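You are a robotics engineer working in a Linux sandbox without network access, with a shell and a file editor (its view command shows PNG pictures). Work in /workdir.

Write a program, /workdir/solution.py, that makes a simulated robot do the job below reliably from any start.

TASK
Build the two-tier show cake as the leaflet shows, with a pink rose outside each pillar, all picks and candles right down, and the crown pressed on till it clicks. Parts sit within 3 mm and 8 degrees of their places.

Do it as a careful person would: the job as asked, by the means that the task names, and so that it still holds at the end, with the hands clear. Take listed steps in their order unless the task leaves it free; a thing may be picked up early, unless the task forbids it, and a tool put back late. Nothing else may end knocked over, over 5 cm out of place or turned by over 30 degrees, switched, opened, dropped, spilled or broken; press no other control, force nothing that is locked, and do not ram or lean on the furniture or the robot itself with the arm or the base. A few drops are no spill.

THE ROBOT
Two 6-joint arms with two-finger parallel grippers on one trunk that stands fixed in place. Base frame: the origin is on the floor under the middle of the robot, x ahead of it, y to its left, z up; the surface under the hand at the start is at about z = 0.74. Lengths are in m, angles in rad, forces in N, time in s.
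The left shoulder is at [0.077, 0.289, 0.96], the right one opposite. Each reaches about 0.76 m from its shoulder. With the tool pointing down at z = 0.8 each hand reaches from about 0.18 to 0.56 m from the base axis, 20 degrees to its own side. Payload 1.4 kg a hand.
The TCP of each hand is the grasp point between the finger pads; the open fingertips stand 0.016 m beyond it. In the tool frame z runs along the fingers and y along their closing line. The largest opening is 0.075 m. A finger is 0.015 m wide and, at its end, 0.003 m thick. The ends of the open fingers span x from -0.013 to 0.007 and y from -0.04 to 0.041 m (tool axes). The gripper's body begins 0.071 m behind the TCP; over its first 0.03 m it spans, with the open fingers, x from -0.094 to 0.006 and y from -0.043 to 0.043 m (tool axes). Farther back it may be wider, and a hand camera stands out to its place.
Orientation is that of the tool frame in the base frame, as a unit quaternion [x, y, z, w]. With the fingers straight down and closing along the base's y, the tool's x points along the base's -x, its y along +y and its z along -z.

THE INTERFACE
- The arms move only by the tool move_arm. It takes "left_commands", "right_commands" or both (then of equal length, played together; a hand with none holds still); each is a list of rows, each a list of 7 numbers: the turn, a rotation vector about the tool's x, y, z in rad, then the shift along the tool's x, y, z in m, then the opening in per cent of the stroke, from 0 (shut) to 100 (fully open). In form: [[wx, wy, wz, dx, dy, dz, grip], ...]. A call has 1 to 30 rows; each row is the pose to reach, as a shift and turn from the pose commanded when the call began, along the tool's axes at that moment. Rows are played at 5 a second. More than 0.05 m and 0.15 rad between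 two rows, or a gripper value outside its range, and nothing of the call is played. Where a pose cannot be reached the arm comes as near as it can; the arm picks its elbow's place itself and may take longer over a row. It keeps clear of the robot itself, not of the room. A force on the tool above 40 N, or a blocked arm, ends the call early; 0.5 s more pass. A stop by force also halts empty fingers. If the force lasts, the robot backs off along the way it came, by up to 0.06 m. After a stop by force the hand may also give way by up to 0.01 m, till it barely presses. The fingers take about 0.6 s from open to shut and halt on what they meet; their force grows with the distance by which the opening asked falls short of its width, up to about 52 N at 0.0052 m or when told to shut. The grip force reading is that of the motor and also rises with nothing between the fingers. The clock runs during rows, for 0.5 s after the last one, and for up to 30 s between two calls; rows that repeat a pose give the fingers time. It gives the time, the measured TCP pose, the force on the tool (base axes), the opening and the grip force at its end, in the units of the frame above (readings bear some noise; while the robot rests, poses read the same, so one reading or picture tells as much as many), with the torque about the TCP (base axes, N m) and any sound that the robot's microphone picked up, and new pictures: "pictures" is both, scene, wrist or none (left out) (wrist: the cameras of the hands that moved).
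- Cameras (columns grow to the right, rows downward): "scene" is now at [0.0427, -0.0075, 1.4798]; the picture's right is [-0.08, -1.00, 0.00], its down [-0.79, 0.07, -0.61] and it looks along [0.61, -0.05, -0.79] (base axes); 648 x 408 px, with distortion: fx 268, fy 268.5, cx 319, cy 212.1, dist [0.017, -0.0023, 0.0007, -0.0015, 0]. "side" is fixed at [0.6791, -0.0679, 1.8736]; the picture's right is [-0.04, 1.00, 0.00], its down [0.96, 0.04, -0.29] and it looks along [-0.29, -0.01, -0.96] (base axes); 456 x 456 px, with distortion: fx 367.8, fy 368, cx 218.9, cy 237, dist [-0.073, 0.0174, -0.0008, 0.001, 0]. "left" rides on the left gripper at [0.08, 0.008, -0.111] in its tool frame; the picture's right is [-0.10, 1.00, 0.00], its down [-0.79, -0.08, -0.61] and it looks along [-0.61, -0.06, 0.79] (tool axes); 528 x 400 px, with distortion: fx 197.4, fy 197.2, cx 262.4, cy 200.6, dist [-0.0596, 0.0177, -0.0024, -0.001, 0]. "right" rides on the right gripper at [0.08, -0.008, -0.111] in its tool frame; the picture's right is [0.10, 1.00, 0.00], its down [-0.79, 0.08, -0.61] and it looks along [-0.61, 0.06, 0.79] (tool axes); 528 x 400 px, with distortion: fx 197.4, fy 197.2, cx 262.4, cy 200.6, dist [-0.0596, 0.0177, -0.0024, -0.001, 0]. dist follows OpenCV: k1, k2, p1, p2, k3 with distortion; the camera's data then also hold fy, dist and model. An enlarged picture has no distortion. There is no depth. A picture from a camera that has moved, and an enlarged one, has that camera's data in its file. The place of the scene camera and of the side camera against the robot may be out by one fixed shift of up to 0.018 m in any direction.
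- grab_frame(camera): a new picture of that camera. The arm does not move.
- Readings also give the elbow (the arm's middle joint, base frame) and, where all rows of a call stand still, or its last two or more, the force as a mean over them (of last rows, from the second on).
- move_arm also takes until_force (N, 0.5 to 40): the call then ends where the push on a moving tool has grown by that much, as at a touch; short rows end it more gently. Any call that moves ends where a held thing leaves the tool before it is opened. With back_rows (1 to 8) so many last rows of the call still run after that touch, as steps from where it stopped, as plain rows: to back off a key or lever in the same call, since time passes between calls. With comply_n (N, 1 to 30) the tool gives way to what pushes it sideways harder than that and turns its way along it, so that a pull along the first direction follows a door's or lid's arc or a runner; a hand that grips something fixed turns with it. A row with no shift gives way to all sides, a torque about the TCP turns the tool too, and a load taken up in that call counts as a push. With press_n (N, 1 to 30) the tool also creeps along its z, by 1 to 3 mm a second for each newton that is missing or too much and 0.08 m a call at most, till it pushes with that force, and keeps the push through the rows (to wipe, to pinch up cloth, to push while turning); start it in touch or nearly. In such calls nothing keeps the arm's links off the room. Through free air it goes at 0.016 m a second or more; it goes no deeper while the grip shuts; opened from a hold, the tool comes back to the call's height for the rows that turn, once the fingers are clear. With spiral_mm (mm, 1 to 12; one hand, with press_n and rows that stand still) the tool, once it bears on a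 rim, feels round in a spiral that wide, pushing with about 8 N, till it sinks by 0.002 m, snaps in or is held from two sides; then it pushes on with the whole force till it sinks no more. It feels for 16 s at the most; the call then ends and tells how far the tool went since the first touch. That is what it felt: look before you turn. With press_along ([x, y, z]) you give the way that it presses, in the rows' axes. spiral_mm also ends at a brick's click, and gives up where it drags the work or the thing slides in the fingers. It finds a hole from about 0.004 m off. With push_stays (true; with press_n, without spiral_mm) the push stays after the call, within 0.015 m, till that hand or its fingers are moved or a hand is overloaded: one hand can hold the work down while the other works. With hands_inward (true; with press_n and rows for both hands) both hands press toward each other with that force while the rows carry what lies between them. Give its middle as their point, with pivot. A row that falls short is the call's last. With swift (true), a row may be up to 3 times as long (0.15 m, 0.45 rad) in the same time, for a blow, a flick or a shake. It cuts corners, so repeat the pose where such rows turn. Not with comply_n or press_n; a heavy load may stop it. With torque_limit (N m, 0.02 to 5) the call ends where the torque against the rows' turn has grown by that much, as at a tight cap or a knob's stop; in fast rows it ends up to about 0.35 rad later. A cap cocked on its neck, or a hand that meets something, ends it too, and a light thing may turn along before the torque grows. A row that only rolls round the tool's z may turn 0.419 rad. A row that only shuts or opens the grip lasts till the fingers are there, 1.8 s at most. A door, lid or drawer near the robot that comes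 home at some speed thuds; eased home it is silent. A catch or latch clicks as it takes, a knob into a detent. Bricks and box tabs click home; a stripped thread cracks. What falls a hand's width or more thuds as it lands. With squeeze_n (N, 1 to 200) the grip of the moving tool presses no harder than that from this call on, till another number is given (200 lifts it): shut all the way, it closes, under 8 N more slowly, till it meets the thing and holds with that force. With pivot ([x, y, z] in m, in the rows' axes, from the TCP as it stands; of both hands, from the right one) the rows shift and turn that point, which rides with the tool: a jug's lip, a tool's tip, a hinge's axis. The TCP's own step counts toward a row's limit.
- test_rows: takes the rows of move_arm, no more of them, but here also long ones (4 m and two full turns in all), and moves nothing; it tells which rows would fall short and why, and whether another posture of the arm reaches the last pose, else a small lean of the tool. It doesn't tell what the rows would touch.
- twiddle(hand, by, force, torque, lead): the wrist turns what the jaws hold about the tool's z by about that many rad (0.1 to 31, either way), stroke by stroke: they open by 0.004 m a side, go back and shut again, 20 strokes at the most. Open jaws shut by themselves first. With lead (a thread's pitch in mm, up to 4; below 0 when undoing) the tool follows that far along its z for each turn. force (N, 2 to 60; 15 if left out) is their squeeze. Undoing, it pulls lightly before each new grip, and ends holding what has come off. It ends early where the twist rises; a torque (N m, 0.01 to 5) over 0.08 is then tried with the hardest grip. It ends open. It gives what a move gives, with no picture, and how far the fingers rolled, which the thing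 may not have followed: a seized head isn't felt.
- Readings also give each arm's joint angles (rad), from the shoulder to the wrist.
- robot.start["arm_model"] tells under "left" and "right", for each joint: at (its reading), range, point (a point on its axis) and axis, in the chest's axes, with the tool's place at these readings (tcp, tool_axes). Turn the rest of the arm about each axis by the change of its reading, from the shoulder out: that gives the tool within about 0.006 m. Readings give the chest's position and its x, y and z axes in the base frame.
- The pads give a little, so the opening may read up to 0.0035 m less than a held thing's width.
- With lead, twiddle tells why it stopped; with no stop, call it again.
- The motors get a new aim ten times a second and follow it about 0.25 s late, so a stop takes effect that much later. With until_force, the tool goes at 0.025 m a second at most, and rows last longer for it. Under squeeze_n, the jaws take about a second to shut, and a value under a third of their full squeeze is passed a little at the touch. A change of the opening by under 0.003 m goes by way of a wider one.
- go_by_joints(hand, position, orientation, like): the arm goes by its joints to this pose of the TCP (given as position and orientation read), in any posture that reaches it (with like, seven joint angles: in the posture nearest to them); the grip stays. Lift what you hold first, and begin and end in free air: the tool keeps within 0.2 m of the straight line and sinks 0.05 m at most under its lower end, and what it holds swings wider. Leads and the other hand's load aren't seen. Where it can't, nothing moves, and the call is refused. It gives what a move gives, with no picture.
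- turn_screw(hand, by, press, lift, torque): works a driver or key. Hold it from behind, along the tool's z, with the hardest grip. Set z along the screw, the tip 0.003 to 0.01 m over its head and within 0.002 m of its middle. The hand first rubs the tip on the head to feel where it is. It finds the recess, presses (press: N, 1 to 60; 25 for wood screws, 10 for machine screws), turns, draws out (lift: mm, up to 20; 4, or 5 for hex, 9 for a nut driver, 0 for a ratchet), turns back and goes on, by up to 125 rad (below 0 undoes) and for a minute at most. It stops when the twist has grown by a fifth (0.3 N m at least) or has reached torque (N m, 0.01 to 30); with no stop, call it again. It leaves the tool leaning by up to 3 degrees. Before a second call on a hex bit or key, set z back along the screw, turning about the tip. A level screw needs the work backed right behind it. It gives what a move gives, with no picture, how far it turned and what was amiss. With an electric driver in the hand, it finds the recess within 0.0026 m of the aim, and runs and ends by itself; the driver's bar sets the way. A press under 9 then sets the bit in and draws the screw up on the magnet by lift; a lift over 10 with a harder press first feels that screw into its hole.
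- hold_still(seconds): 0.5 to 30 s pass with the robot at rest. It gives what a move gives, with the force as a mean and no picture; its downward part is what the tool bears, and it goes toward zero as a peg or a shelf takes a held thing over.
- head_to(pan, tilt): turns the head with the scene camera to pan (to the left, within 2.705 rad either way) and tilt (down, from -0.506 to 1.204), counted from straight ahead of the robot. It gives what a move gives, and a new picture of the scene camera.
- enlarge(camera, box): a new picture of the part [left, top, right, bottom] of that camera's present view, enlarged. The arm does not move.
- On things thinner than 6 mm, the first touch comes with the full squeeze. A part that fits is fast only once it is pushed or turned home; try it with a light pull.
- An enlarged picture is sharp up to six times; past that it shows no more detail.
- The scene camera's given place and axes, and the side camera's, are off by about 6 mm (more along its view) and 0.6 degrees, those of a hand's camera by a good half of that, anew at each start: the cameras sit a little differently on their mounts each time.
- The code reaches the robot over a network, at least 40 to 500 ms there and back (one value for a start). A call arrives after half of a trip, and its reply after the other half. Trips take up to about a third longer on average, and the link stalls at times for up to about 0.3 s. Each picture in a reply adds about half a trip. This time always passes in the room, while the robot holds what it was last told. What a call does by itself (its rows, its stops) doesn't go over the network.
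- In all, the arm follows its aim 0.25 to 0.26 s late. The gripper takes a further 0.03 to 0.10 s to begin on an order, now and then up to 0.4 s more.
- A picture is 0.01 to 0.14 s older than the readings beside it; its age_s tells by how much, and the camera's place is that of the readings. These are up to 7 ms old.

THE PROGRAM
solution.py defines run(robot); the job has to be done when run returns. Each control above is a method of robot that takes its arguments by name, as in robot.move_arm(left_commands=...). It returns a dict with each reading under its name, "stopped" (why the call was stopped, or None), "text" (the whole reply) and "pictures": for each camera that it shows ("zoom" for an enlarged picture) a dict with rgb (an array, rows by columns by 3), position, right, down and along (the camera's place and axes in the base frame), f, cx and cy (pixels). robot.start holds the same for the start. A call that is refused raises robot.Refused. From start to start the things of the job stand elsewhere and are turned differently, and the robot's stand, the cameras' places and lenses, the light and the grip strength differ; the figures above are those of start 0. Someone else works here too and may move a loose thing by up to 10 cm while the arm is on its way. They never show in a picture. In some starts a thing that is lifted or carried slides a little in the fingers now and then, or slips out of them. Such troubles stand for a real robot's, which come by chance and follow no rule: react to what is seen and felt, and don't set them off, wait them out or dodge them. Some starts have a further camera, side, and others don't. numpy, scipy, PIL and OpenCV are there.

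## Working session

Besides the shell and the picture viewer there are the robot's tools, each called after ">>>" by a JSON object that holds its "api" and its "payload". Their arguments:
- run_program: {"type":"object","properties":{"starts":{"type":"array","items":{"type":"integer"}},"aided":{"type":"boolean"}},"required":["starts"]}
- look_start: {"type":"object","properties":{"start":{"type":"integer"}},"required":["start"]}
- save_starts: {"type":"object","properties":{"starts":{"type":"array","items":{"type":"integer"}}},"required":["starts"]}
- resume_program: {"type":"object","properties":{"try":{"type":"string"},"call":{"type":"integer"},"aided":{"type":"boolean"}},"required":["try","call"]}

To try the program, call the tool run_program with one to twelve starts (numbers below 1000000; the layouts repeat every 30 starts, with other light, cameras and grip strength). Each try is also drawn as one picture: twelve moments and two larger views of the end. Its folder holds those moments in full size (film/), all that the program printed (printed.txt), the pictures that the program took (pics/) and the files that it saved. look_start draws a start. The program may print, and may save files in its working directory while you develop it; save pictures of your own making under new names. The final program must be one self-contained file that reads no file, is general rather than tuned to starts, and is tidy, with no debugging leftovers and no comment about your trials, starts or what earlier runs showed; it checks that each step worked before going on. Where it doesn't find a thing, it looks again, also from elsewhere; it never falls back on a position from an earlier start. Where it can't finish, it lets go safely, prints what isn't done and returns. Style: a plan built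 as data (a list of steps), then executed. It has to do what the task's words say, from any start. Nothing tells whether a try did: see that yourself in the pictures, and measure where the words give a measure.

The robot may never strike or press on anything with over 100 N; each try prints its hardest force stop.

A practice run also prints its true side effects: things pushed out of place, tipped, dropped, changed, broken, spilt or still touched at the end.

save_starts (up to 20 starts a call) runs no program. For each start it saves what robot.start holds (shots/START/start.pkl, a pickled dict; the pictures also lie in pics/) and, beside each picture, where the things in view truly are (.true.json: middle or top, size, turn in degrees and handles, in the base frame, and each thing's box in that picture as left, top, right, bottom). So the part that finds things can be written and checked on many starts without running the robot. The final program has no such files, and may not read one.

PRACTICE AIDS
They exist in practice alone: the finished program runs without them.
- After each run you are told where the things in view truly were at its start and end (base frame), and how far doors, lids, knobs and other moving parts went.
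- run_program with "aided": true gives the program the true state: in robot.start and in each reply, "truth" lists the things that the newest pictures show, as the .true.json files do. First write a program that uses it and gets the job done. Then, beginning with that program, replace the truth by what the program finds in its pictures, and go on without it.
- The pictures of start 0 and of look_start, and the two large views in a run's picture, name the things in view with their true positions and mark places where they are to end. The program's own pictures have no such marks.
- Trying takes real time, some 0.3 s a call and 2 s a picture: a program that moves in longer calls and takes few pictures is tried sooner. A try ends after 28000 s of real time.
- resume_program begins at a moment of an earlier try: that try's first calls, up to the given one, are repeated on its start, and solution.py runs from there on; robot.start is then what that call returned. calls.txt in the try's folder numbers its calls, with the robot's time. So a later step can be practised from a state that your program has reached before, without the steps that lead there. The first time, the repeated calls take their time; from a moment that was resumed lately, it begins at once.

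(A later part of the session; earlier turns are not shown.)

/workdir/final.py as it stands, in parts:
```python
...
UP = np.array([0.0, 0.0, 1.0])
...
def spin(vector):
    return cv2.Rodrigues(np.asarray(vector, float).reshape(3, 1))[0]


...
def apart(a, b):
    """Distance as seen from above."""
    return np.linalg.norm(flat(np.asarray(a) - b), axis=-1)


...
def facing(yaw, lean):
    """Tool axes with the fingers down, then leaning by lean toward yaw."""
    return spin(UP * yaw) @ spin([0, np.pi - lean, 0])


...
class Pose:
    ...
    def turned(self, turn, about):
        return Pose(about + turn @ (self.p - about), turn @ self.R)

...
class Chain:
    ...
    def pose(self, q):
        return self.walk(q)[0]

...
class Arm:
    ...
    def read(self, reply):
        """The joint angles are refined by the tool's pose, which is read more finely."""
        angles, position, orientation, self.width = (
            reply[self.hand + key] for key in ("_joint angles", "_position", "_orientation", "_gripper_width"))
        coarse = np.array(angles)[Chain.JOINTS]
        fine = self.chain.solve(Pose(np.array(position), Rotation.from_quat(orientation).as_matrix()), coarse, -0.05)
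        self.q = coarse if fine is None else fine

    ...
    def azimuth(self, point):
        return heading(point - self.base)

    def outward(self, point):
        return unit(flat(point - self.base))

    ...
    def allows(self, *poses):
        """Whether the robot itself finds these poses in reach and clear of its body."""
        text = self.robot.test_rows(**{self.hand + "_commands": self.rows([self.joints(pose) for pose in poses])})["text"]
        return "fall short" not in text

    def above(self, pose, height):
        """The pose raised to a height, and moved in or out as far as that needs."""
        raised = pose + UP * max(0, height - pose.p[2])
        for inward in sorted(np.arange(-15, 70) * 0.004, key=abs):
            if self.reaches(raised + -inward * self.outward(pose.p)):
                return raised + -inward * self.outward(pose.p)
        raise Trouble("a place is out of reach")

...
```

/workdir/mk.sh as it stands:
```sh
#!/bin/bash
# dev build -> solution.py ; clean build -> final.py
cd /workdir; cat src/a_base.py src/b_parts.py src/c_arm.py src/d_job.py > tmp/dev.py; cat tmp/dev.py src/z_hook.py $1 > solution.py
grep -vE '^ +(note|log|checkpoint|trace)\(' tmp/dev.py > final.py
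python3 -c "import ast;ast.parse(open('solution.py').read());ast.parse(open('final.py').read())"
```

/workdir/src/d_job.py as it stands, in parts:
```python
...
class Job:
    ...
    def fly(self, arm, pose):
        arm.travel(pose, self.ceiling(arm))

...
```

```bash
cd /workdir; sed -n 1,420p src/d_job.py
```

```text
# ---------------------------------------------------------------- the job

RISE = 0.045        # a part is measured from this far above the place where it is taken
HOVER = 0.010       # gap under a pick's tip while it is lined up with its hole
DROP = 0.6          # where the fingers have no room, a pick slides down its hole by itself for this share of its length
MISFIT = 5          # sightings that disagree by more than so many times the usual are not of a tier at rest
TRIES = 8           # so many failures in a row end the job
LEANS = np.radians(np.arange(24, 53, 4))
STACK = PILLAR.length - PILLAR.pick + PLATE.length      # from the lower tier's top to the upper one's
RACKS = {"left": {PINK: 3, YELLOW: 6, PILLAR: 3}, "right": {CANDLE: 6, CROWN: 1}}

# For calibration: back from the lower tier's middle, height over it, swing aside, the hand's turn, its lean in degrees.
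POSTURES = ((0.12, 0.10, 0, 0, 10), (0.085, 0.055, 0, 0, 18), (0.085, 0.06, 0, 0.6, 22), (0.085, 0.06, 0, -0.6, 22),
            (0.22, 0.09, 0, 0, 30), (0.22, 0.11, 0.4, 0, 25), (0.10, 0.11, 0.4, 0, 38), (0.04, 0.13, 0, 0, 35),
            (0.0, 0.07, 0, 0, 45), (-0.06, 0.07, 0, 0, 28), (-0.06, 0.065, 0, 0, 14))


def clearance(points, columns):
    """The least gap between points and upright columns (x, y, top, radius)."""
    beside = apart(points[:, None], columns[:, :3]) - columns[:, 3]
    return np.maximum(beside, points[:, None, 2] - columns[:, 2]).min(initial=1.0)


def squeeze_in(points, columns, most):
    """Cost and size of the least lift, up to most, that takes points clear of columns."""
    for lift in np.linspace(0, most, 6 if most else 1):
        gap = clearance(points + UP * lift, columns)
        if gap > 0.0015:
            return (lift / 0.012) ** 2 + (max(0, 0.009 - gap) / 0.004) ** 2, lift
    return np.inf, most


def gripping(part, foot, R):
    """The tool's pose that takes a part standing at foot."""
    return Pose(foot + UP * part.hold - R @ GRIP, R)


def bearing(tool):
    """The direction, seen from above, in which a hand faces."""
    return heading(tool.R[:, 1]) - np.pi / 2


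def upright(foot, tool):
    """The pose of a standing part, with its x axis pointing away from the hand."""
    return Pose(foot, spin(UP * bearing(tool)))


class Job:
    def __init__(self, robot):
        self.robot = robot
        self.arms = {hand: Arm(robot, hand) for hand in RACKS}
        self.lower = Tier("lower tier", np.vstack([ring(0.042, 3), ring(0.085, 9)]), [0.0059] * 3 + [0.0044] * 9,
                          2 * np.pi / 3, 0.105, TABLE + 0.066)
        self.upper = Tier("upper tier", ring(0.04, 6), [0.0034] * 6, np.pi / 3, 0.058, RACK_FLOOR + PEG + PLATE.length)
        self.stock = {part: [] for rack in RACKS.values() for part in rack}     # feet of the parts in the racks
        self.seen_from = {}
        self.white, self.head_shift = np.ones(3), np.zeros(3)
        self.stacked = self.crowned = False
        self.failures = 0

    # ---- what stands where

    def standing(self):
        """The tiers that have been found and are not in a hand."""
        carried = self.arms["right"].part is POST
        return [tier for tier in ([self.lower] if carried else [self.lower, self.upper]) if tier.pose]

    def columns(self, beside=None):
        """All that stands up, but for what stands at one place, as rows of x, y, top and radius."""
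        things = [(foot, part) for part, feet in self.stock.items() for foot in feet]
        tiers = self.standing()
        things += [(tier.seat(hole, part), part) for tier in tiers for hole, part in tier.parts.items()]
        things += [(self.upper.pose.p, POST)] if self.upper in tiers else []
        things += [(self.upper.pose.p + UP * (POST.length - STUD), CROWN)] if self.crowned else []
        rows = [[*foot + UP * part.length, part.radius] for foot, part in things
                if beside is None or apart(foot, beside) > 0.015]
        return np.array(rows + [[*tier.pose.p, tier.radius] for tier in tiers]).reshape(-1, 4)

    def ceiling(self, arm):
        """The height at which a tool and its load pass over everything."""
        below = 0.02 if not arm.part else arm.part.hold + (PLATE.length + 0.025 if arm.part is POST else 0)
        return self.columns()[:, 2].max(initial=self.lower.level + PILLAR.length - PILLAR.pick) + below + 0.018

    def fly(self, arm, pose):
        arm.travel(pose, self.ceiling(arm))

    def park(self, arm):
        """Takes an arm out of the way: to the side or, with a load, over the place where it took that."""
        rest = Pose(np.array([0.23, 0.44 * arm.side, 1.0]), facing(0.4 * arm.side, 0.25))
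        if arm.part:
            self.fly(arm, arm.above(arm.source @ arm.held.inverse(), self.ceiling(arm)))
        elif apart(arm.goal.p, rest.p) > 0.03:
            arm.travel(rest, max(rest.p[2], self.ceiling(arm)))

    def choose(self, arm):
        """Makes room for an arm."""
        self.park(self.arms["left" if arm.hand == "right" else "right"])
        return arm

    # ---- looking

    def head_views(self, places):
        """Enlarged views of some places, from several turns of the head."""
        for pan, tilt in ((0.0, 1.0), (0.2, 0.9), (-0.2, 1.1)):
            head = View.of(self.robot.head_to(pan=pan, tilt=tilt)["pictures"]["scene"])
            for place in places:
                box = head.box(np.array([*place[:2], TABLE + 0.06]) + ring(0.21, 8), 0)
                view = View.of(self.robot.enlarge(camera="scene", box=box)["pictures"]["zoom"], self.white)
                yield replace(view, camera=view.camera + self.head_shift)

    def look_down(self, arm, place, radius):
        """A view of a place from high above it."""
        spot = flat(place - 0.02 * arm.outward(place)) + UP * max(0.95, self.ceiling(arm))
        self.fly(self.choose(arm), arm.above(Pose(spot, facing(arm.azimuth(spot), 0.1)), 0))
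        return arm.look(place + ring(radius, 8))

    def all_views(self, places):
        """Views of some places: first the head's, then those of an empty hand."""
        yield from self.head_views(places)
        for place in places:
            place = np.array([*place[:2], TABLE + 0.06])
            arm = min(self.arms.values(), key=lambda arm: (bool(arm.part), apart(place, arm.base)))
            view = self.look_down(arm, place, 0.2)
            self.park(arm)
            yield view

    def find_tier(self, tier, places=()):
        """Finds a tier near some places, or near its last one. Returns the view that showed it."""
        for view in self.all_views(places or [tier.pose.p]):
            pose = locate_tier(view, tier)
            if pose:
                note("found", tier.name, pose.p, pose.yaw, tier.pose and (apart(pose.p, tier.pose.p), wrap(pose.yaw - tier.pose.yaw)))
                tier.pose = pose
                return view
        raise Trouble("the %s is not to be seen" % tier.name)

    def survey(self):
        """Clears the head's view and finds the tiers."""
        for arm in self.arms.values():
            self.park(arm)
        view = self.find_tier(self.lower, [(0.5, y) for y in (0, 0.25, -0.25)])
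        self.white = whiteness(view, self.lower)
        self.find_tier(self.upper, [(0.5, y) for y in (-0.3, 0, 0.3)])

    def sight_holes(self, arm):
        """Looks at the fingertips, and at the lower tier's holes from many postures.

        Returns the sightings and the tier's pose that they give, or None if they do not agree.
        """
        tier, pose, sightings, tips = self.lower, self.lower.pose, [], False
        arm.opening, arm.flaws = STROKE, FLAWS
        for back, up, aside, yaw, lean in POSTURES:
            place = pose.p - back * arm.outward(pose.p) + UP * up
            tool = Pose(place, facing(arm.azimuth(place) + yaw, np.radians(lean)))
            self.fly(arm, arm.above(tool.turned(spin(UP * aside * arm.side), arm.base), 0))
            view = arm.look(pose @ ring(tier.radius, 12), pad=15 if sightings else 40)
            seen = sight_tier(view, tier, pose)
            if not seen:
                continue
            if not sightings:
                arm.lens = replace(arm.lens, white=whiteness(view, tier, view.camera @ seen))
            sightings.append((arm.q, seen))
            tips = tips or (0.05 < back < 0.1 and arm.find_fingertips())
            pose, misfit = arm.calibrate(sightings, tier.pose, 0.012)
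            if misfit.max() > MISFIT:
                arm.flaws = FLAWS
                break
        self.park(arm)
        log("cal", hand=arm.hand, sightings=[(q, seen.p, seen.R) for q, seen in sightings], mount=(arm.mount.p, arm.mount.R), shift=arm.lens_shift)
        note(arm.hand, "calibrated", len(sightings), tips, sightings and misfit.round(1), np.degrees(arm.flaws[:6]).round(1), (arm.flaws[6:]*1e3).round(1), pose.p, pose.yaw)
        return (sightings, pose) if tips and len(sightings) >= 8 and misfit.max() <= MISFIT else None

    def calibrate_arm(self, arm):
        """Returns sightings of the lower tier at rest, the tier's pose by them, and its pose as the head sees it."""
        for _ in range(3):
            before, result = self.lower.pose, self.sight_holes(arm)
            self.find_tier(self.lower)
            if result and apart(before.p, self.lower.pose.p) < 0.002:
                return *result, before
        raise Trouble("the %s arm cannot be calibrated" % arm.hand)

    def calibrate(self):
        """Calibrates both arms and the head, so that all three see the lower tier at the same place."""
        results = [(arm, *self.calibrate_arm(arm)) for arm in self.arms.values()]
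        ways = [arm.outward(pose.p) for arm, _, pose, _ in results]     # an arm knows distances better than directions
        shift = np.linalg.solve([*ways, UP], [*((pose.p - head.p) @ way for way, (_, _, pose, head) in zip(ways, results)), 0])
        turn = np.mean([wrap(pose.yaw - arm.azimuth(pose.p) - head.yaw + arm.azimuth(head.p + shift))
                        for arm, _, pose, head in results])
        for arm, sightings, _, head in results:
            self.lower.pose, _ = arm.calibrate(sightings, level(head.p + shift, head.p[2], head.yaw + turn), 0.0005)
            note("joined", self.lower.pose.p, self.lower.pose.yaw, shift, turn, _.max().round(1), np.degrees(arm.flaws[:6]).round(1), (arm.flaws[10:]*1e3).round(1))
        self.head_shift = self.head_shift + shift
        self.upper.pose += shift

    def take_stock(self, view, wanted):
        """Adds the parts that a view shows standing ready, up to the wanted number of each."""
        wood = view.colour("wood")

        def new(foot):
            return apart(foot, self.lower.pose.p) > 0.135 and foot[0] < 0.65 and all(
                apart(foot, known) > 0.025 for feet in self.stock.values() for known in feet)

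        for part, count in wanted.items():
            floor, around = part.floors[0], UP * part.pick + ring(part.radius + 0.008, 24)
            fits = [Fit(view, part, level(foot, floor, heading(foot - view.camera.p)), [0.005, 0.004, 0.0005, 0.01, 0.01], part.pick)
                    for foot in spot_parts(view, part, floor)
                    if count and new(foot) and (not part.pick or view.sample(wood, foot + around).mean() > 0.25)]
            note("   stock", part.name, [round(fit.share, 2) for fit in fits]) if part is CROWN else 0
            for fit in sorted(fits, key=lambda fit: -fit.share):
                if fit.share > (0.3 if part is CROWN else 0.5) and len(self.stock[part]) < count and new(fit.pose.p):
                    self.stock[part].append(flat(fit.pose.p) + UP * floor)
                    self.seen_from[part] = view.camera.p

    def inspect_rack(self, arm):
        """Finds what is left in an arm's rack: roughly with the head's camera, then with the hand's."""
        placed = [part for tier in (self.lower, self.upper) for part in tier.parts.values()]
        wanted = {part: count - placed.count(part) for part, count in RACKS[arm.hand].items()}
        self.park(self.choose(arm))
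        self.stock.update({part: [] for part in wanted})
        middle = np.array([0.44, 0.3 * arm.side, TABLE + 0.05])
        for view in self.head_views([middle]):
            self.take_stock(view, wanted)
            feet = [foot for part in wanted for foot in self.stock[part]]
            if feet:
                middle = np.mean(feet, 0) + UP * 0.04
                break
        note("stock by head", {p.name: len(self.stock[p]) for p in wanted})
        self.stock.update({part: [] for part in wanted})
        for shift in ((-0.02, 0), (0.06, 0), (-0.08, 0), (0, 0.08), (0, -0.08)):
            self.take_stock(self.look_down(arm, middle + [*shift, 0], 0.15), wanted)
            note("stock", {p.name: len(self.stock[p]) for p in wanted})
            if all(len(self.stock[part]) == count for part, count in wanted.items()):
                break
        for part in (part for part in wanted if len(part.floors) > 1):
            self.stock[part] = [self.find_floor(arm, part, foot) for foot in self.stock[part]]

    def find_floor(self, arm, part, foot):
        """Where a part stands that was seen in line with foot, by a second look from low down."""
        sight = foot - self.seen_from[part]
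        feet = [foot + sight * (floor - foot[2]) / sight[2] for floor in part.floors]
        tool = gripping(part, foot, facing(arm.azimuth(foot), LEANS[0]))
        self.fly(arm, arm.above(tool, tool.p[2] + 0.06))
        view = arm.look(np.vstack([foot + part.hull() for foot in feet]), pad=12)
        shares = [Fit(view, part, upright(foot, arm.tool), [0.002, 0.002, 0.0005, 0.005, 0.005]).share for foot in feet]
        note("   floors", np.round(shares, 2))
        return feet[np.argmax(shares)]

    def check_tier(self, arm, tier):
        """Whether a picture shows a tier where it was. If so, corrects its pose by the holes."""
        view = arm.look(tier.around())
        pose, seen = fit_holes(view, tier, tier.pose, [0.004, 0.004, 0.001, 0.006, 0.006, 0.015])
        note("   tier", seen, len(tier.empty), ((pose.p - tier.pose.p) * 1e3).round(1), round(evidence(view, tier, pose, seen), 2), pose.p[2].round(4))
        if evidence(view, tier, pose, seen) < 0.45:
            return False
        tier.pose = level(pose.p, pose.p[2], pose.yaw)
        return True

    # ---- planning

    def stances(self, arm, part, foot, tilt, rise, drop=0.0):
        """Costs and tool poses, the best first, for working on a part at foot with tool axes tilt turned about the vertical."""
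        columns, shape, rough, options = self.columns(beside=foot), arm.shape(part.width), [], []
        liked = (0, 0, 0.5, -0.5)[self.failures % 4]
        for yaw in np.radians(np.arange(-60, 61, 10)):
            tool = gripping(part, foot, spin(UP * (arm.azimuth(foot) + yaw)) @ tilt)
            tight, _ = squeeze_in(tool @ shape, columns, drop)
            sight = min(clearance(np.linspace(foot + UP * part.pick, tool @ arm.eye.p + UP * lift, 30)[4:],
                                  columns[columns[:, 3] < 0.03]) for lift in (0, rise))
            if tight < np.inf:
                rough.append((((yaw - liked) / 0.7) ** 2 + tight + min(max(0, 0.012 - sight) / 0.002, 10), tool))
        for cost, tool in sorted(rough, key=lambda option: option[0]):
            elbow = arm.elbow(tool + UP * rise) if len(options) < 4 else 0
            if elbow > BENT and arm.reaches(tool):
                options.append((cost + (max(0, 1.5 * BENT - elbow) / 0.12) ** 2, tool))
        return sorted(options, key=lambda option: option[0])

    def ways(self, arm, part, foot, seat):
        """Costs and tool poses for taking a part at foot so that it can be set at its seat."""
        options = []
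        for lean in LEANS:
            ends = self.stances(arm, part, seat, facing(0, lean), part.pick + HOVER + 0.012, DROP * part.pick)
            starts = self.stances(arm, part, foot, facing(0, lean), RISE) if ends else []
            options += [(cost + ends[0][0] + ((lean - 0.5) / 0.18) ** 2, tool) for cost, tool in starts]
        return options

    def plan(self, hand, part, seat):
        """The arm, the part in stock (by its number) and the tool's pose for fetching a part to a seat.

        The arm beside the rack takes the farthest one. If that is awkward, the nearest ones and the other arm are weighed.
        """
        own, feet, options = self.arms[hand], self.stock[part], []
        order = np.argsort(apart(feet, own.base))
        choices = [(own, order[-1], 0), (own, order[0], 1)]
        choices += [(arm, apart(feet, arm.base).argmin(), 4) for arm in self.arms.values() if arm is not own]
        for arm, number, extra in choices:
            if min((option[0] for option in options), default=np.inf) > 5:
                options += [(cost + extra, arm, number, tool) for cost, tool in self.ways(arm, part, feet[number], seat)]
        for cost, arm, number, tool in sorted(options, key=lambda option: option[0]):
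            if arm.allows(tool + UP * RISE, tool):
                note("   plan", arm.hand, round(cost, 1), np.degrees([np.pi - tool.tilt, wrap(bearing(tool) - arm.azimuth(feet[number]))]).round())
                return arm, number, tool
        raise Trouble("there is no way to reach the %s and its place" % part.name)

    # ---- taking and letting go

    def measure(self, arm, part, guess, spread, low, also=()):
        view = arm.look(np.vstack([guess @ part.hull(low), *also]), pad=12)
        return Fit(view, part, guess, spread, low)

    def grasp(self, arm, part, foot, R):
        """Closes the fingers on a part that stands near foot. Returns the part's pose."""
        arm.opening = part.width + PLAY
        self.fly(self.choose(arm), gripping(part, foot, R) + UP * RISE)
        fit = self.measure(arm, part, upright(foot, arm.tool), [0.005, 0.005, 0.0007, 0.005, 0.005], part.pick)
        note("   above", round(fit.share, 2), fit.pose.p, ((fit.pose.p - foot) * 1e3).round(1))
        if fit.share < 0.35:
            raise Trouble("the %s is not where it was" % part.name)
        for attempt in range(6):
            foot = fit.pose.p
            if attempt > 1:
                arm.nudge(GRIP, foot + UP * part.hold - arm.tool @ GRIP)
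            else:
                arm.steer(gripping(part, foot, R) + UP * (0 if attempt else 0.02))
            fit = self.measure(arm, part, upright(foot, arm.tool), [0.001, 0.002, 0.001, 0.005, 0.005], part.pick)
            error = (fit.pose.p + UP * part.hold - arm.tool @ GRIP) @ fit.pose.R
            note("   at", round(fit.share, 2), ((fit.pose.p - foot) @ fit.pose.R * 1e3).round(1), "z", round(fit.pose.p[2] * 1e3, 1), "err", (error * 1e3).round(1))
            if fit.share < 0.3:
                raise Trouble("the %s is not between the fingers" % part.name)
            if (np.abs(error) < np.array([0.002, 0.0008, 0.002]) + 0.0001 * attempt).all():
                break
        arm.set_fingers(0, squeeze_n=part.squeeze)
        note("   width", arm.width)
        if not part.width - 0.005 < arm.width < part.width + 0.003:
            arm.set_fingers(part.width + PLAY)
            raise Trouble("the fingers did not close on the %s" % part.name)
        return upright(fit.pose.p, arm.tool)

    def lift(self, arm, part, pose):
        """Notes that the fingers have closed on a part at a pose, and lifts it."""
        held = arm.tool.inverse() @ pose
        arm.part, arm.source, arm.held = part, pose, Pose(held.p * [1, 0, 1], held.R)
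        arm.go(arm.above(arm.goal, arm.goal.p[2] + max(part.pick + 0.02, 0.04)), step=0.008)
        self.check_grip(arm)

    def fetch(self, hand, part, seat):
        """Takes a part out of a rack, unless a hand holds it already. Returns that arm and the tool's axes for the seat."""
        arm = next((arm for arm in self.arms.values() if arm.part), None)
        if not arm:
            if not self.stock[part]:
                self.inspect_rack(self.arms[hand])
            if not self.stock[part]:
                raise Trouble("no %s is to be seen" % part.name)
            arm, number, tool = self.plan(hand, part, seat)
            self.lift(arm, part, self.grasp(arm, part, self.stock[part][number], tool.R))
            self.stock[part].pop(number)
        for cost, tool in self.stances(arm, part, seat, arm.held.R.T, part.pick + HOVER, DROP * part.pick):
            note("   put", round(cost, 1), np.degrees(wrap(bearing(tool) - arm.azimuth(seat))).round(), "elbow", round(arm.elbow(tool + UP * (part.pick + HOVER)), 2))
            if arm.allows(tool + UP * (part.pick + HOVER), tool):
                return arm, tool.R
        self.put_back(arm)
        raise Trouble("the %s, as it is held, cannot be brought to its place" % part.name)

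    def check_grip(self, arm):
        part = arm.part
        if arm.width < 0.25 * part.width:
            arm.part = None
            raise Trouble("the %s has slipped from the fingers" % part.name)

    def let_go(self, arm):
        arm.set_fingers(arm.part.width + PLAY)
        arm.part = None

    def withdraw(self, arm, height=0.04):
        arm.go(arm.above(arm.goal, arm.goal.p[2] + height), step=0.012)

    def put_back(self, arm):
        """Sets a held part down where it was taken."""
        tool, part = arm.source @ arm.held.inverse(), arm.part
        if apart(arm.tool.p, tool.p) > 0.025:
            self.fly(arm, arm.above(tool, tool.p[2] + part.pick + 0.04))
        for gap in (part.pick + HOVER, part.pick + 0.004, -0.002):
            arm.steer(tool + UP * gap, step=0.004)
            if arm.tool.p[2] > tool.p[2] + gap + 0.008 and not part.pick:
                break
        note("put back", ((arm.tool.p - tool.p) * 1e3).round(1))
        self.let_go(arm)
        self.withdraw(arm)

    # ---- setting a part into its place

    def in_hand(self, arm, also):
        """Measures the held part. It is taken to sit as it did, unless the picture shows that it has slid."""
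        self.check_grip(arm)
        part, guess = arm.part, arm.tool @ arm.held
        fit = self.measure(arm, part, guess, [0.001, 0.0005, 0.0007, 0.012, 0.015], 0.0, also)
        note("   held", round(fit.share, 2), "moved", ((guess.inverse() @ fit.pose).p * 1e3).round(1), np.degrees(unspin((guess.inverse() @ fit.pose).R)[:2]).round(1), end=" ")
        for spread, doubt in (([0.004, 0.0007, 0.004, 0.04, 0.12], 0.6), ([0.005, 0.001, 0.007, 0.08, 0.3], 0.35)):
            wide = Fit(fit.view, part, guess, spread, 0.0) if fit.share < doubt else fit
            if wide.share > fit.share + 0.1:
                note("SLID", round(wide.share, 2), ((guess.inverse() @ wide.pose).p * 1e3).round(1), np.degrees(unspin((guess.inverse() @ wide.pose).R)[:2]).round(1), end=" ")
                fit, arm.held = wide, arm.tool.inverse() @ wide.pose
        if fit.share < 0.3:
            raise Trouble("the %s is not to be seen in the fingers" % part.name)
        return fit

    def line_up(self, arm, find_mouth, around):
        """Brings the held part upright, with its foot just over a mouth.

        Returns the foot in the tool's frame as last seen, and the mouth.
        """
        mouth = find_mouth(None)
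        for attempt in range(8):
            fit = self.in_hand(arm, [mouth + around])
            mouth, foot = find_mouth(fit.view), arm.tool.inverse() @ fit.pose.p
            error = mouth - fit.pose.p
            note("tilt", np.degrees(fit.pose.tilt).round(1), "err", (error @ fit.pose.R * 1e3).round(1))
            righted = arm.tool.turned(swing(fit.pose.axis, UP), fit.pose.p) + error + UP * HOVER
            shifted = arm.tool + error + UP * HOVER
```

```bash
cd /workdir; sed -n 420,850p src/d_job.py
```

```text
            shifted = arm.tool + error + UP * HOVER
            if fit.pose.tilt > 0.06 + 0.01 * attempt and arm.reaches(righted):
                arm.steer(righted, hop=True)
            elif apart(error, 0) > 0.006 and arm.reaches(shifted):
                arm.steer(shifted, hop=True)
            elif apart(error, 0) > 0.0007 + 0.0002 * attempt or error[2] < -0.008:
                arm.nudge(foot, error + UP * 0.004)
            else:
                break
        if fit.pose.tilt > 0.14 or apart(error, 0) > 0.005:
            raise Trouble("the %s cannot be lined up with its place" % arm.part.name)
        return foot, mouth

    def bring(self, arm, tier, mouth, R):
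        """Carries the held part to above a mouth in a tier, and checks the tier from in front of it on the way."""
        hovering, marked = Pose(UP * HOVER - R @ arm.held.p, R), tier.pose.inverse() @ mouth
        ahead = unit(flat(R[:, 2]))
        back = max(0, (mouth - tier.pose.p) @ ahead + 0.03)
        self.fly(self.choose(arm), arm.above(hovering + mouth + -back * ahead, self.ceiling(arm)))
        self.check_grip(arm)
        if not self.check_tier(arm, tier):
            raise Trouble("the %s is not where it was" % tier.name)
        hovering += tier.pose @ marked
        self.fly(arm, arm.above(hovering, min(hovering.p[2] + 0.025, self.ceiling(arm))))
        self.check_tier(arm, tier)

    def enter(self, arm, R, find_mouth, around, length):
        """Lowers the held part into or onto a mouth by a length, trying a little nearer and farther if need be.

        Returns its foot in the tool's frame, and the mouth.
        """
        def aim(view):
            seen = find_mouth(view)
            sight = arm.tool @ arm.eye.p - seen
            return seen + sight * rise / sight[2] - shift * unit(flat(sight))

        def depth():
            return (mouth - arm.tool @ foot)[2]

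        rise = 0.0
        for shift in (0, 0, -0.0015, 0.0015, -0.003, 0.003, 0):
            arm.steer(Pose(aim(None) + UP * HOVER - R @ arm.held.p, R))
            foot, mouth = self.line_up(arm, aim, around)
            R = swing((arm.tool @ arm.held).axis, UP) @ arm.tool.R
            R = R if arm.reaches(Pose(mouth - R @ foot, R)) else arm.tool.R
            arm.nudge(foot, mouth - UP * 0.008 - arm.tool @ foot)
            touch = depth()
            note("   depth", round(depth() * 1e3, 1), ((arm.tool @ foot - mouth) @ (arm.tool @ arm.held).R * 1e3).round(1)[:2], end="")
            if depth() < 0.004:
                arm.nudge(foot, -UP * 0.006)
                note(" then", round(depth() * 1e3, 1), end="")
            if depth() > 0.0035:
                arm.steer(Pose(mouth - UP * length - R @ foot, R), step=0.005)
                note(" full", round(depth() * 1e3, 1), "off", ((arm.tool @ foot - mouth) @ (arm.tool @ arm.held).R * 1e3).round(1)[:2])
            if depth() > max(0.0035, length - 0.008) or arm.clicked:
                return foot, mouth
            note("   BLOCKED")
            rise -= touch if -0.005 < touch < 0.001 else 0
            arm.go(arm.above(arm.tool, arm.tool.p[2] + depth() + 0.03), step=0.008)
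        raise Trouble("the %s does not go into its place" % arm.part.name)

    def push_home(self, arm, foot, force):
        """Presses the held part down and relaxes again."""
        relaxed = (arm.aim + arm.q) / 2
        arm.press(foot, force)
        arm.ease(relaxed, 0.012)

    def is_down(self, arm, part, seat, leeway=0.003):
        """Whether a picture shows a pick in its hole, within some leeway of the bottom."""
        fit = self.measure(arm, part, upright(seat, arm.tool), [0.0007, 0.0015, 0.002 + leeway / 2, 0.02, 0.02], part.pick)
        note("   seated", arm.opening > 0, round(fit.share, 2), ((fit.pose.p - seat) @ fit.pose.R * 1e3).round(1), np.degrees(fit.pose.tilt).round(1))
        return fit.share > 0.3 and fit.pose.p[2] - seat[2] < leeway and fit.pose.tilt < 0.1

    def insert(self, arm, tier, hole, R):
        """Sets the held pick into a hole, presses it down and lets go."""
        def find_mouth(view):
            nonlocal pose
            if view:
                pose, _ = fit_holes(view, tier, pose, [0.003, 0.003, 0.00005, 0.001, 0.001, 0.005])
                note("*" if hole in _ else "-", end=" ")
            return pose @ tier.holes[hole]

        part = arm.part
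        self.bring(arm, tier, tier.pose @ tier.holes[hole], R)
        pose = tier.pose
        hand = Pose(tier.seat(hole, part) - R @ arm.held.p, R) @ arm.shape(part.width)
        _, drop = squeeze_in(hand, self.columns(), DROP * part.pick)
        note("   room", round(clearance(hand, self.columns()) * 1e3, 1), "drop", round(drop * 1e3, 1))
        foot, _ = self.enter(arm, R, find_mouth, ring(0.012, 8), part.pick - (drop or -0.003))
        seat = find_mouth(None) - UP * part.pick
        for force in (0 if drop else 3, 6, 10):
            if force:
                self.push_home(arm, foot, force)
            if self.is_down(arm, part, seat + UP * drop, 0.007):
                arm.set_fingers(part.width + PLAY)
                if self.is_down(arm, part, seat):
                    tier.parts[hole], arm.part = part, None
                    return self.withdraw(arm)
                arm.set_fingers(0)
        raise Trouble("the %s does not go right down" % part.name)

    def set_picks(self, hand, part, tier, holes):
        """Fills holes in a tier with parts from the rack beside a hand, the farthest hole first."""
        tier, base = getattr(self, tier), self.arms[hand].base
        while set(holes) & set(tier.empty):
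            checkpoint(self)
            order = self.draw_near()
            hole = order(set(holes) & set(tier.empty), key=lambda hole: apart(tier.seat(hole, part), base))
            note(part.name, hole, "t", self.robot.now, self.robot.n)
            arm, R = self.fetch(hand, part, tier.seat(hole, part))
            self.insert(arm, tier, hole, R)
            self.failures = 0

    # ---- a cake that stands too far away

    def shortfall(self):
        """The shift that the cake needs for the arms to reach all of it."""
        def within_reach(middle):
            for hand, part, radius, height in (("left", PINK, 0.075, 0), ("right", CANDLE, 0.04, STACK)):
                arm = self.arms[hand]
                foot = middle + radius * arm.outward(middle) + UP * (height + HOVER + 0.012)
                if not arm.reaches(gripping(part, foot, facing(arm.azimuth(foot), LEANS[-1]))):
                    return False
            return True

        way = unit(flat([0.4, 0, 0] - self.lower.pose.p))
        return way * next((far for far in np.arange(0, 0.15, 0.005) if within_reach(self.lower.pose.p + far * way)), 0)

    def draw_near(self):
        """Draws a cake that is out of reach nearer by one of its pillars.

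        Returns how the next hole is to be chosen by its distance: the nearest if there is no pillar yet to draw it by.
        """
        tier, shift = self.lower, self.shortfall()
        seats = [tier.seat(hole, PILLAR) for hole, part in tier.parts.items() if part is PILLAR]
        if self.stacked or not shift.any():
            return max
        if not seats:
            return min
        for arm in self.arms.values():
            if arm.part:
                self.put_back(arm)
        seat, shift = max(seats, key=lambda seat: seat @ shift), shift + 0.015 * unit(shift)
        arm = min(self.arms.values(), key=lambda arm: apart(seat, arm.base))
        options = [(cost + lean, tool) for lean in LEANS for cost, tool in self.stances(arm, PILLAR, seat, facing(0, lean), RISE)]
        if not options:
            raise Trouble("the cake is out of reach")
        note("DRAW", shift, arm.hand)
        self.grasp(arm, PILLAR, seat, min(options, key=lambda option: option[0])[1].R)
        end = arm.tool + shift
        for share in (0.5, 0):
            arm.steer(end + -share * shift, step=0.003)
        self.push_home(arm, GRIP, 3)
        arm.set_fingers(PILLAR.width + PLAY)
        tier.pose += shift
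        self.withdraw(arm)
        self.park(arm)
        self.find_tier(tier)
        return max

    # ---- the upper tier

    def tier_in_hand(self, arm):
        """Measures the upper tier between the fingers, where it may have slid down and turned. Returns its pose."""
        self.check_grip(arm)
        guess = arm.tool @ arm.held
        view = arm.look(guess @ np.vstack([ring(0.05, 12), ring(0.05, 12) - UP * 0.02]), pad=15)
        fits = [fit_holes(view, self.upper, guess @ Pose(-UP * slide, spin(UP * turn)), [0.005] * 3 + [0.1] * 3)
                for turn in (0, 0.25, -0.25) for slide in np.arange(0, 0.035, 0.008)]
        pose, seen = max(fits, key=lambda fit: len(fit[1]))
        note("   tier in hand", seen, ((guess.inverse() @ pose).p * 1e3).round(1), np.degrees(unspin((guess.inverse() @ pose).R)).round(1), "z", pose.p[2].round(4), "tilt", np.degrees(pose.tilt).round(1))
        if len(seen) < 4:
            raise Trouble("the upper tier is not to be seen in the fingers")
        arm.held = arm.tool.inverse() @ pose
        return pose

    def check_hold(self, arm):
        """Puts the upper tier back if it has slid so far that the fingers hold only the end of its post."""
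        self.tier_in_hand(arm)
        if (arm.held.inverse() @ GRIP)[2] > POST.hold + 0.011:
            self.put_back(arm)
            raise Trouble("the upper tier has slid down in the fingers")

    def take_tier(self, arm):
        """Takes the upper tier by its post, so that the hand will be turned little whichever way the pegs lie."""
        upper, seat = self.upper, self.lower.pose.p + UP * STACK
        lean = next((lean for lean in LEANS[2:] if all(
            arm.reaches(gripping(POST, seat, facing(arm.azimuth(seat) + yaw, lean - 0.06)) + UP * 0.04)
            for yaw in (-0.55, 0.55))), LEANS[-1])
        view = self.look_down(arm, upper.pose.p, 0.12)
        pose = locate_tier(view, upper)
        if not pose:
            raise Trouble("the upper tier is not where it was")
        pose, _ = fit_holes(view, upper, pose, [0.02] * 3 + [0.003, 0.003, 0.05])
        post, heights = pose.p, np.array(POST.floors)
        upper.pose = level(post, heights[np.abs(heights - post[2]).argmin()], pose.yaw)
        yaw = arm.azimuth(post) + wrap(arm.azimuth(seat) - self.lower.pose.yaw + pose.yaw - arm.azimuth(post), np.pi / 3)
        note("   post", post, "lean", np.degrees(lean), "yaw", np.degrees(yaw - arm.azimuth(post)))
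        self.lift(arm, POST, Pose(self.grasp(arm, POST, upper.pose.p, facing(yaw, lean)).p, upper.pose.R))

    def find_pegs(self, arm):
        """Shows the held tier's underside to the other hand. Returns the direction of a peg in the tier's frame."""
        other = self.arms["left"]
        spot = np.array([0.45, -0.15, 0.96])       # in easy reach of both hands
        eye = spot + [-0.1, 0.42, -PLATE.length - 0.008]
        easy = (arm.tool @ arm.held).yaw + arm.azimuth(spot) - bearing(arm.tool)
        pose = level(spot, spot[2], easy + wrap(heading(spot - eye) - easy, np.pi / 3))
        self.fly(arm, pose @ arm.held.inverse())
        self.check_hold(arm)
        arm.steer(pose @ arm.held.inverse())
        R = facing(heading(spot - eye) + 0.55, np.radians(42))
        other.opening = 0.004
        self.fly(other, Pose(eye - R @ other.eye.p, R))
        plate = self.tier_in_hand(arm) @ Pose(-UP * PLATE.length)
        fit = self.measure(other, PLATE, plate, [0.004, 0.004, 0.004, 0.015, 0.015], -1.0)
        gold = cv2.GaussianBlur(fit.view.colour("gold").astype(np.float32), (0, 0), 0.001 * fit.scale)
        seen = fit.view.sample(gold, fit.pose @ (PEGS - UP * PEG * 0.6))
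        note("   pegs", round(fit.share, 2), ((fit.pose.p - plate.p) * 1e3).round(1), seen.round(2))
        self.park(other)
        lead = seen[0::2].sum() - seen[1::2].sum()
        if abs(lead) < 1:
            raise Trouble("the pegs of the upper tier are not to be seen")
        return heading(PEGS[0 if lead > 0 else 1])

    def find_pillars(self, arm):
        """The lower tier's pose as its pillars give it."""
        tier, holes = self.lower, [0, 1, 2]
        seats = np.array([tier.seat(hole, PILLAR) for hole in holes])
        view = arm.look(np.vstack([seat + PILLAR.hull(PILLAR.pick) for seat in seats]))
        axes = spin(UP * heading(tier.pose.p - view.camera.p))
        fits = [Fit(view, PILLAR, Pose(seat, axes), [0.003, 0.003, 0.002, 0.005, 0.005], PILLAR.pick) for seat in seats]
        note("   pillars", [round(fit.share, 2) for fit in fits], [((fit.pose.p - seat) @ axes * 1e3).round(1) for fit, seat in zip(fits, seats)])
        good = [k for k in holes if fits[k].share > 0.45]
        if len(good) < 2:
            raise Trouble("the pillars are not where they were")
        marks = np.array([[0, 0, PILLAR.pick], [0, 0, PILLAR.length]])

        def placed(x):
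            return Pose(tier.pose.p + x[:3], spin(UP * x[3]) @ tier.pose.R)

        def misses(x):
            gaps = [view.project(placed(x) @ (tier.holes[k] - UP * PILLAR.pick + marks)) - view.project(fits[k].pose @ marks)
                    for k in good]
            return np.r_[np.ravel(gaps) / (0.0003 * fits[0].scale), x / [0.005, 0.005, 0.002, 0.05]]

        return placed(least_squares(misses, np.zeros(4), x_scale=0.001).x)

    def lower_tier(self, arm, pose):
        """Lowers the held tier to a pose on the pillars. Returns whether it went right down."""
        self.tier_in_hand(arm)
        for attempt in range(4):
            arm.steer(pose @ arm.held.inverse() + UP * (PEG + HOVER), hop=attempt > 0)
            error = pose.inverse() @ self.tier_in_hand(arm)
            note("   hover", (error.p * 1e3).round(1), np.degrees(unspin(error.R)).round(1))
            if apart(error.p, 0) < 0.0012 and np.linalg.norm(unspin(error.R)) < 0.02:
                break
        arm.steer(pose @ arm.held.inverse() + -UP * 0.004, step=0.003)
        for _ in range(2):
            arm.go(arm.goal + -UP * 0.006, step=0.003)
        error = pose.inverse() @ self.tier_in_hand(arm)
        note("   down", (error.p * 1e3).round(1), np.degrees(unspin(error.R)).round(1))
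        return error.p[2] < 0.005 and error.tilt < 0.05 and apart(error.p, 0) < 0.005

    def set_tier(self):
        """Sets the upper tier down with its pegs in the pillars."""
        arm, upper, lower = self.arms["right"], self.upper, self.lower
        if self.stacked:
            return
        note("upper tier", "t", self.robot.now, self.robot.n)
        self.draw_near()
        if not arm.part:
            self.take_tier(arm)
        self.check_hold(arm)
        peg = self.find_pegs(arm)
        turns = [Pose(UP * STACK, spin(UP * (k * lower.period - peg))) for k in range(3)]
        self.tier_in_hand(arm)
        onto = min(turns, key=lambda onto: abs(wrap(bearing(lower.pose @ onto @ arm.held.inverse()) - arm.azimuth(lower.pose.p))))
        tool = lower.pose @ onto @ arm.held.inverse()
        aside = min((flat(tool.R[:, 1]) * way * 0.135 for way in (-1, 1)), key=lambda shift: apart(tool.p + shift, arm.base))
        self.fly(arm, arm.above(tool + aside, tool.p[2] + 0.055))
        self.tier_in_hand(arm)
        pose = self.find_pillars(arm) @ onto
        note("   lower", (pose.p - (lower.pose @ onto).p) * 1e3, wrap(pose.yaw - (lower.pose @ onto).yaw))
        tool = pose @ arm.held.inverse()
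        arm.go(arm.above(tool, tool.p[2] + 0.055), step=0.012)
        if not self.lower_tier(arm, pose):
            raise Trouble("the upper tier does not go down on the pillars")
        arm.set_fingers(POST.width + PLAY)
        arm.held = arm.tool.inverse() @ pose
        rests = self.tier_in_hand(arm)
        note("   rests", (rests.p - pose.p) * 1e3)
        if rests.p[2] - pose.p[2] > 0.005 or rests.tilt > 0.05:
            arm.set_fingers(0)
            raise Trouble("the upper tier does not sit on the pillars")
        upper.level, arm.part, self.stacked = lower.level + STACK, None, True
        upper.pose = level(rests.p, upper.level, rests.yaw)
        self.withdraw(arm, 0.06)

    # ---- the crown

    def set_crown(self):
        """Presses the crown onto the post until it clicks."""
        def find_mouth(view):
            if view:
                fit = Fit(view, POST, upright(post, arm.tool), [0.001, 0.002, 0.0005, 0.005, 0.005], 0.0)
                note("post", round(fit.share, 2), ((fit.pose.p - post) @ fit.pose.R * 1e3).round(1), end=" ")
                return fit.pose @ (UP * POST.length) if fit.share > 0.4 else post + UP * POST.length
            return post + UP * POST.length

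        if self.crowned:
            return
        note("crown", "t", self.robot.now, self.robot.n)
        tier = self.upper
        arm, R = self.fetch("right", CROWN, tier.pose.p + UP * POST.length)
        self.bring(arm, tier, tier.pose.p + UP * POST.length, R)
        view = arm.look(tier.pose.p + POST.hull(), pad=25)
        fit = Fit(view, POST, upright(tier.pose.p, arm.tool), [0.004, 0.004, 0.001, 0.005, 0.005], 0.0)
        note("   post", round(fit.share, 2), ((fit.pose.p - tier.pose.p) @ fit.pose.R * 1e3).round(1))
        post, arm.clicked = fit.pose.p, False
        if fit.share < 0.3:
            raise Trouble("the post is not where it was")
        try:
            foot, _ = self.enter(arm, R, find_mouth, POST.hull() - UP * POST.length, STUD + 0.002)
            for force in (3, 5, 8, 12, 18):
                if not arm.clicked:
                    self.push_home(arm, foot, force)
        finally:
            if arm.clicked:
                self.crowned = True
                self.let_go(arm)
        if not self.crowned:
            raise Trouble("the crown does not click")
        self.withdraw(arm, 0.05)

    def check_top(self):
        """Confirms in a picture that the candles stand and that the crown sits on the post."""
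        arm, tier = self.choose(self.arms[("right", "left")[self.failures % 2]]), self.upper
        rise = UP * (POST.length - STUD)
        arm.opening = STROKE
        self.fly(arm, arm.above(Pose(tier.pose.p - 0.06 * arm.outward(tier.pose.p), facing(arm.azimuth(tier.pose.p), LEANS[1])),
                                self.ceiling(arm)))
        if not self.check_tier(arm, tier):
            raise Trouble("the candles are not to be seen")
        post = self.measure(arm, POST, upright(tier.pose.p, arm.tool), [0.003, 0.003, 0.001, 0.005, 0.005], 0.0).pose.p
        fit = self.measure(arm, CROWN, upright(post + rise, arm.tool), [0.001, 0.001, 0.003, 0.02, 0.02], 0.0)
        note("   top", round(fit.share, 2), ((post - tier.pose.p) * 1e3).round(1), ((fit.pose.p - post - rise) @ fit.pose.R * 1e3).round(1), np.degrees(fit.pose.tilt).round(1))
        if fit.share < 0.3 or np.linalg.norm(fit.pose.p - post - rise) > 0.004:
            raise Trouble("the crown is not to be seen on the post")

    # ---- after a failure

    def clear(self):
        """Takes both hands out of the way."""
        for arm in sorted(self.arms.values(), key=lambda arm: bool(arm.part)):
            if arm.part and arm.width < 0.25 * arm.part.width:
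                arm.part = None
            if not arm.part and arm.opening == 0:
                arm.set_fingers(arm.width + PLAY)
            if arm.goal.p[2] < self.ceiling(arm):
                self.withdraw(arm)
            self.park(arm)
            arm.reset()

    def recover(self):
        """Clears the view and looks for the tiers afresh. A part that has failed twice is put back, to be taken anew."""
        self.clear()
        for arm in self.arms.values():
            if arm.part and self.failures % 2 == 0:
                self.put_back(arm)
                self.park(arm)
        self.stock = {part: [] for part in self.stock}
        for tier in [self.upper] if self.stacked else self.standing():
            self.find_tier(tier)

    def carry_out(self, action, arguments):
        """Does a step, and tries again from wherever it failed. Returns whether it is done."""
        for _ in range(100):
            try:
                if self.failures:
                    self.recover()
                action(self, *arguments)
                self.failures = 0
                return True
            except Exception as trouble:
                print("Trouble:", trouble)
                trace(self)
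                self.failures += 1
                if self.failures == TRIES:
                    break
        return False

    def give_up(self):
        """Puts back what the hands hold and takes them away."""
        for arm in self.arms.values():
            for action in [self.withdraw, self.put_back, self.park] if arm.part else [self.park]:
                try:
                    action(arm)
                except Exception as trouble:
                    print("Trouble:", trouble)


PLAN = [
    ("look over the table", Job.survey, ()),
    ("calibrate the arms", Job.calibrate, ()),
    ("set the pillars", Job.set_picks, ("left", PILLAR, "lower", (0, 1, 2))),
    ("set the pink roses", Job.set_picks, ("left", PINK, "lower", (3, 6, 9))),
    ("set the yellow roses", Job.set_picks, ("left", YELLOW, "lower", (4, 5, 7, 8, 10, 11))),
    ("set the upper tier on the pillars", Job.set_tier, ()),
    ("set the candles", Job.set_picks, ("right", CANDLE, "upper", range(6))),
    ("press the crown on", Job.set_crown, ()),
    ("check the candles and the crown", Job.check_top, ()),
    ("take the hands away", Job.clear, ()),
]


def run(robot):
    job = Job(robot)
    for done, (_, action, arguments) in enumerate(PLAN):
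        if not job.carry_out(action, arguments):
            job.give_up()
            print("Not done:", "; ".join(name for name, _, _ in PLAN[done:]))
            return
    print("The cake is built.")
```

```bash
cd /workdir; cat tmp/x4.py; ls runs | tail -5; for f in runs/032*/*/dbg.txt runs/032*/dbg.txt; do [ -f $f ] && head -50 $f | cut -c1-220; done
```

```text
def _probe(job):
    for c in ((0.36, 0), (0.38, 0.05), (0.38, -0.05), (0.40, 0), (0.45, 0.09), (0.45, -0.09)):
        c = np.array([*c, 0.806])
        for arm in job.arms.values():
            out = ''
            for back, up, aside, yaw, lean in POSTURES:
                place = c - back * arm.outward(c) + UP * up
                tool = Pose(place, facing(arm.azimuth(place) + yaw, np.radians(lean))).turned(spin(UP * aside * arm.side), arm.base)
                try: p = arm.above(tool, 0); out += ' %s%.0f' % ('' if arm.allows(p) else 'NO', apart(p.p, arm.base) * 100)
                except Trouble: out += ' X'
            print(c[:2], arm.hand, out)
PLAN = PLAN[:1] + [('probe', _probe, ())]
030_start23
030_start29
031_start23
031_start29
032_start3
== look over the table 0 0
found lower tier [ 0.476  -0.0071  0.806 ] -2.010572571062897 None
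found upper tier [ 0.5106 -0.2895  0.802 ] 0.7477553220542267 None
== probe 6 10.1
   test left hand would fall short: row 1 (row 1: the arm would meet the robot's body; short by 0.154 m and 0.611 rad;
[0.36 0.  ] left  30 34 34 34 NO20 20 32 38 42 48 48
   test right hand would fall short: row 1 (row 1: the arm would meet the robot's body; short by 0.152 m and 0.611 rad
[0.36 0.  ] right  30 34 34 34 NO20 20 32 38 42 48 48
   test left hand would fall short: row 1 (row 1: the arm would meet the robot's body; short by 0.133 m and 0.524 rad;
   test left hand would fall short: row 1 (row 1: the arm would meet the robot's body; short by 0.052 m and 0.175 rad;
[0.38 0.05] left  29 32 32 32 NO19 NO19 31 37 41 47 47
   test right hand would fall short: row 1 (row 1: the arm would meet the robot's body; short by 0.162 m and 0.576 rad
[0.38 0.05] right  35 39 39 39 NO25 25 37 43 47 53 51
   test left hand would fall short: row 1 (row 1: the arm would meet the robot's body; short by 0.162 m and 0.576 rad;
[ 0.38 -0.05] left  35 39 39 39 NO25 25 37 43 47 53 51
   test right hand would fall short: row 1 (row 1: the arm would meet the robot's body; short by 0.132 m and 0.524 rad
   test right hand would fall short: row 1 (row 1: the arm would meet the robot's body; short by 0.053 m and 0.175 rad
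[ 0.38 -0.05] right  29 32 32 32 NO19 NO19 31 37 41 47 47
   test left hand would fall short: row 1 (row 1: the arm would meet the robot's body; short by 0.143 m and 0.524 rad;
[0.4 0. ] left  33 37 37 37 NO23 23 35 41 45 51 51
   test right hand would fall short: row 1 (row 1: the arm would meet the robot's body; short by 0.142 m and 0.524 rad
[0.4 0. ] right  33 37 37 37 NO23 23 35 41 45 51 51
   test left hand would fall short: row 1 (row 1: the arm would meet the robot's body; short by 0.092 m and 0.314 rad;
[0.45 0.09] left  32 36 36 36 NO22 22 34 40 44 50 50
[0.45 0.09] right  43 47 47 47 33 33 45 51 55 58 51
[ 0.45 -0.09] left  43 47 47 47 33 33 45 51 55 58 51
   test right hand would fall short: row 1 (row 1: the arm would meet the robot's body; short by 0.092 m and 0.314 rad
[ 0.45 -0.09] right  32 36 36 36 NO22 22 34 40 44 50 50
The cake is built.
cpu 4 calls 138 t 10.1
```

```bash
cd /workdir; python3 - <<'E'
import re
p='src/d_job.py'; s=open(p).read()
old='''            place = pose.p - back * arm.outward(pose.p) + UP * up
            tool = Pose(place, facing(arm.azimuth(place) + yaw, np.radians(lean)))
            self.fly(arm, arm.above(tool.turned(spin(UP * aside * arm.side), arm.base), 0))
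            view'''
new='''            place = pose.p - min(back, apart(pose.p, arm.base) - NEAREST) * arm.outward(pose.p) + UP * up
            tool = Pose(place, facing(arm.azimuth(place) + yaw, np.radians(lean)))
            tool = arm.above(tool.turned(spin(UP * aside * arm.side), arm.base), 0)
            if not arm.allows(tool):
                continue
            self.fly(arm, tool)
            view'''
assert old in s
s=s.replace(old,new)
s=s.replace('''TRIES = 8 ''','''NEAREST = 0.29      # a leaning hand that is nearer to its shoulder than this brings the arm against the trunk
TRIES = 8 ''')
open(p,'w').write(s)
E
./mk.sh
```

```text
(no output)
```

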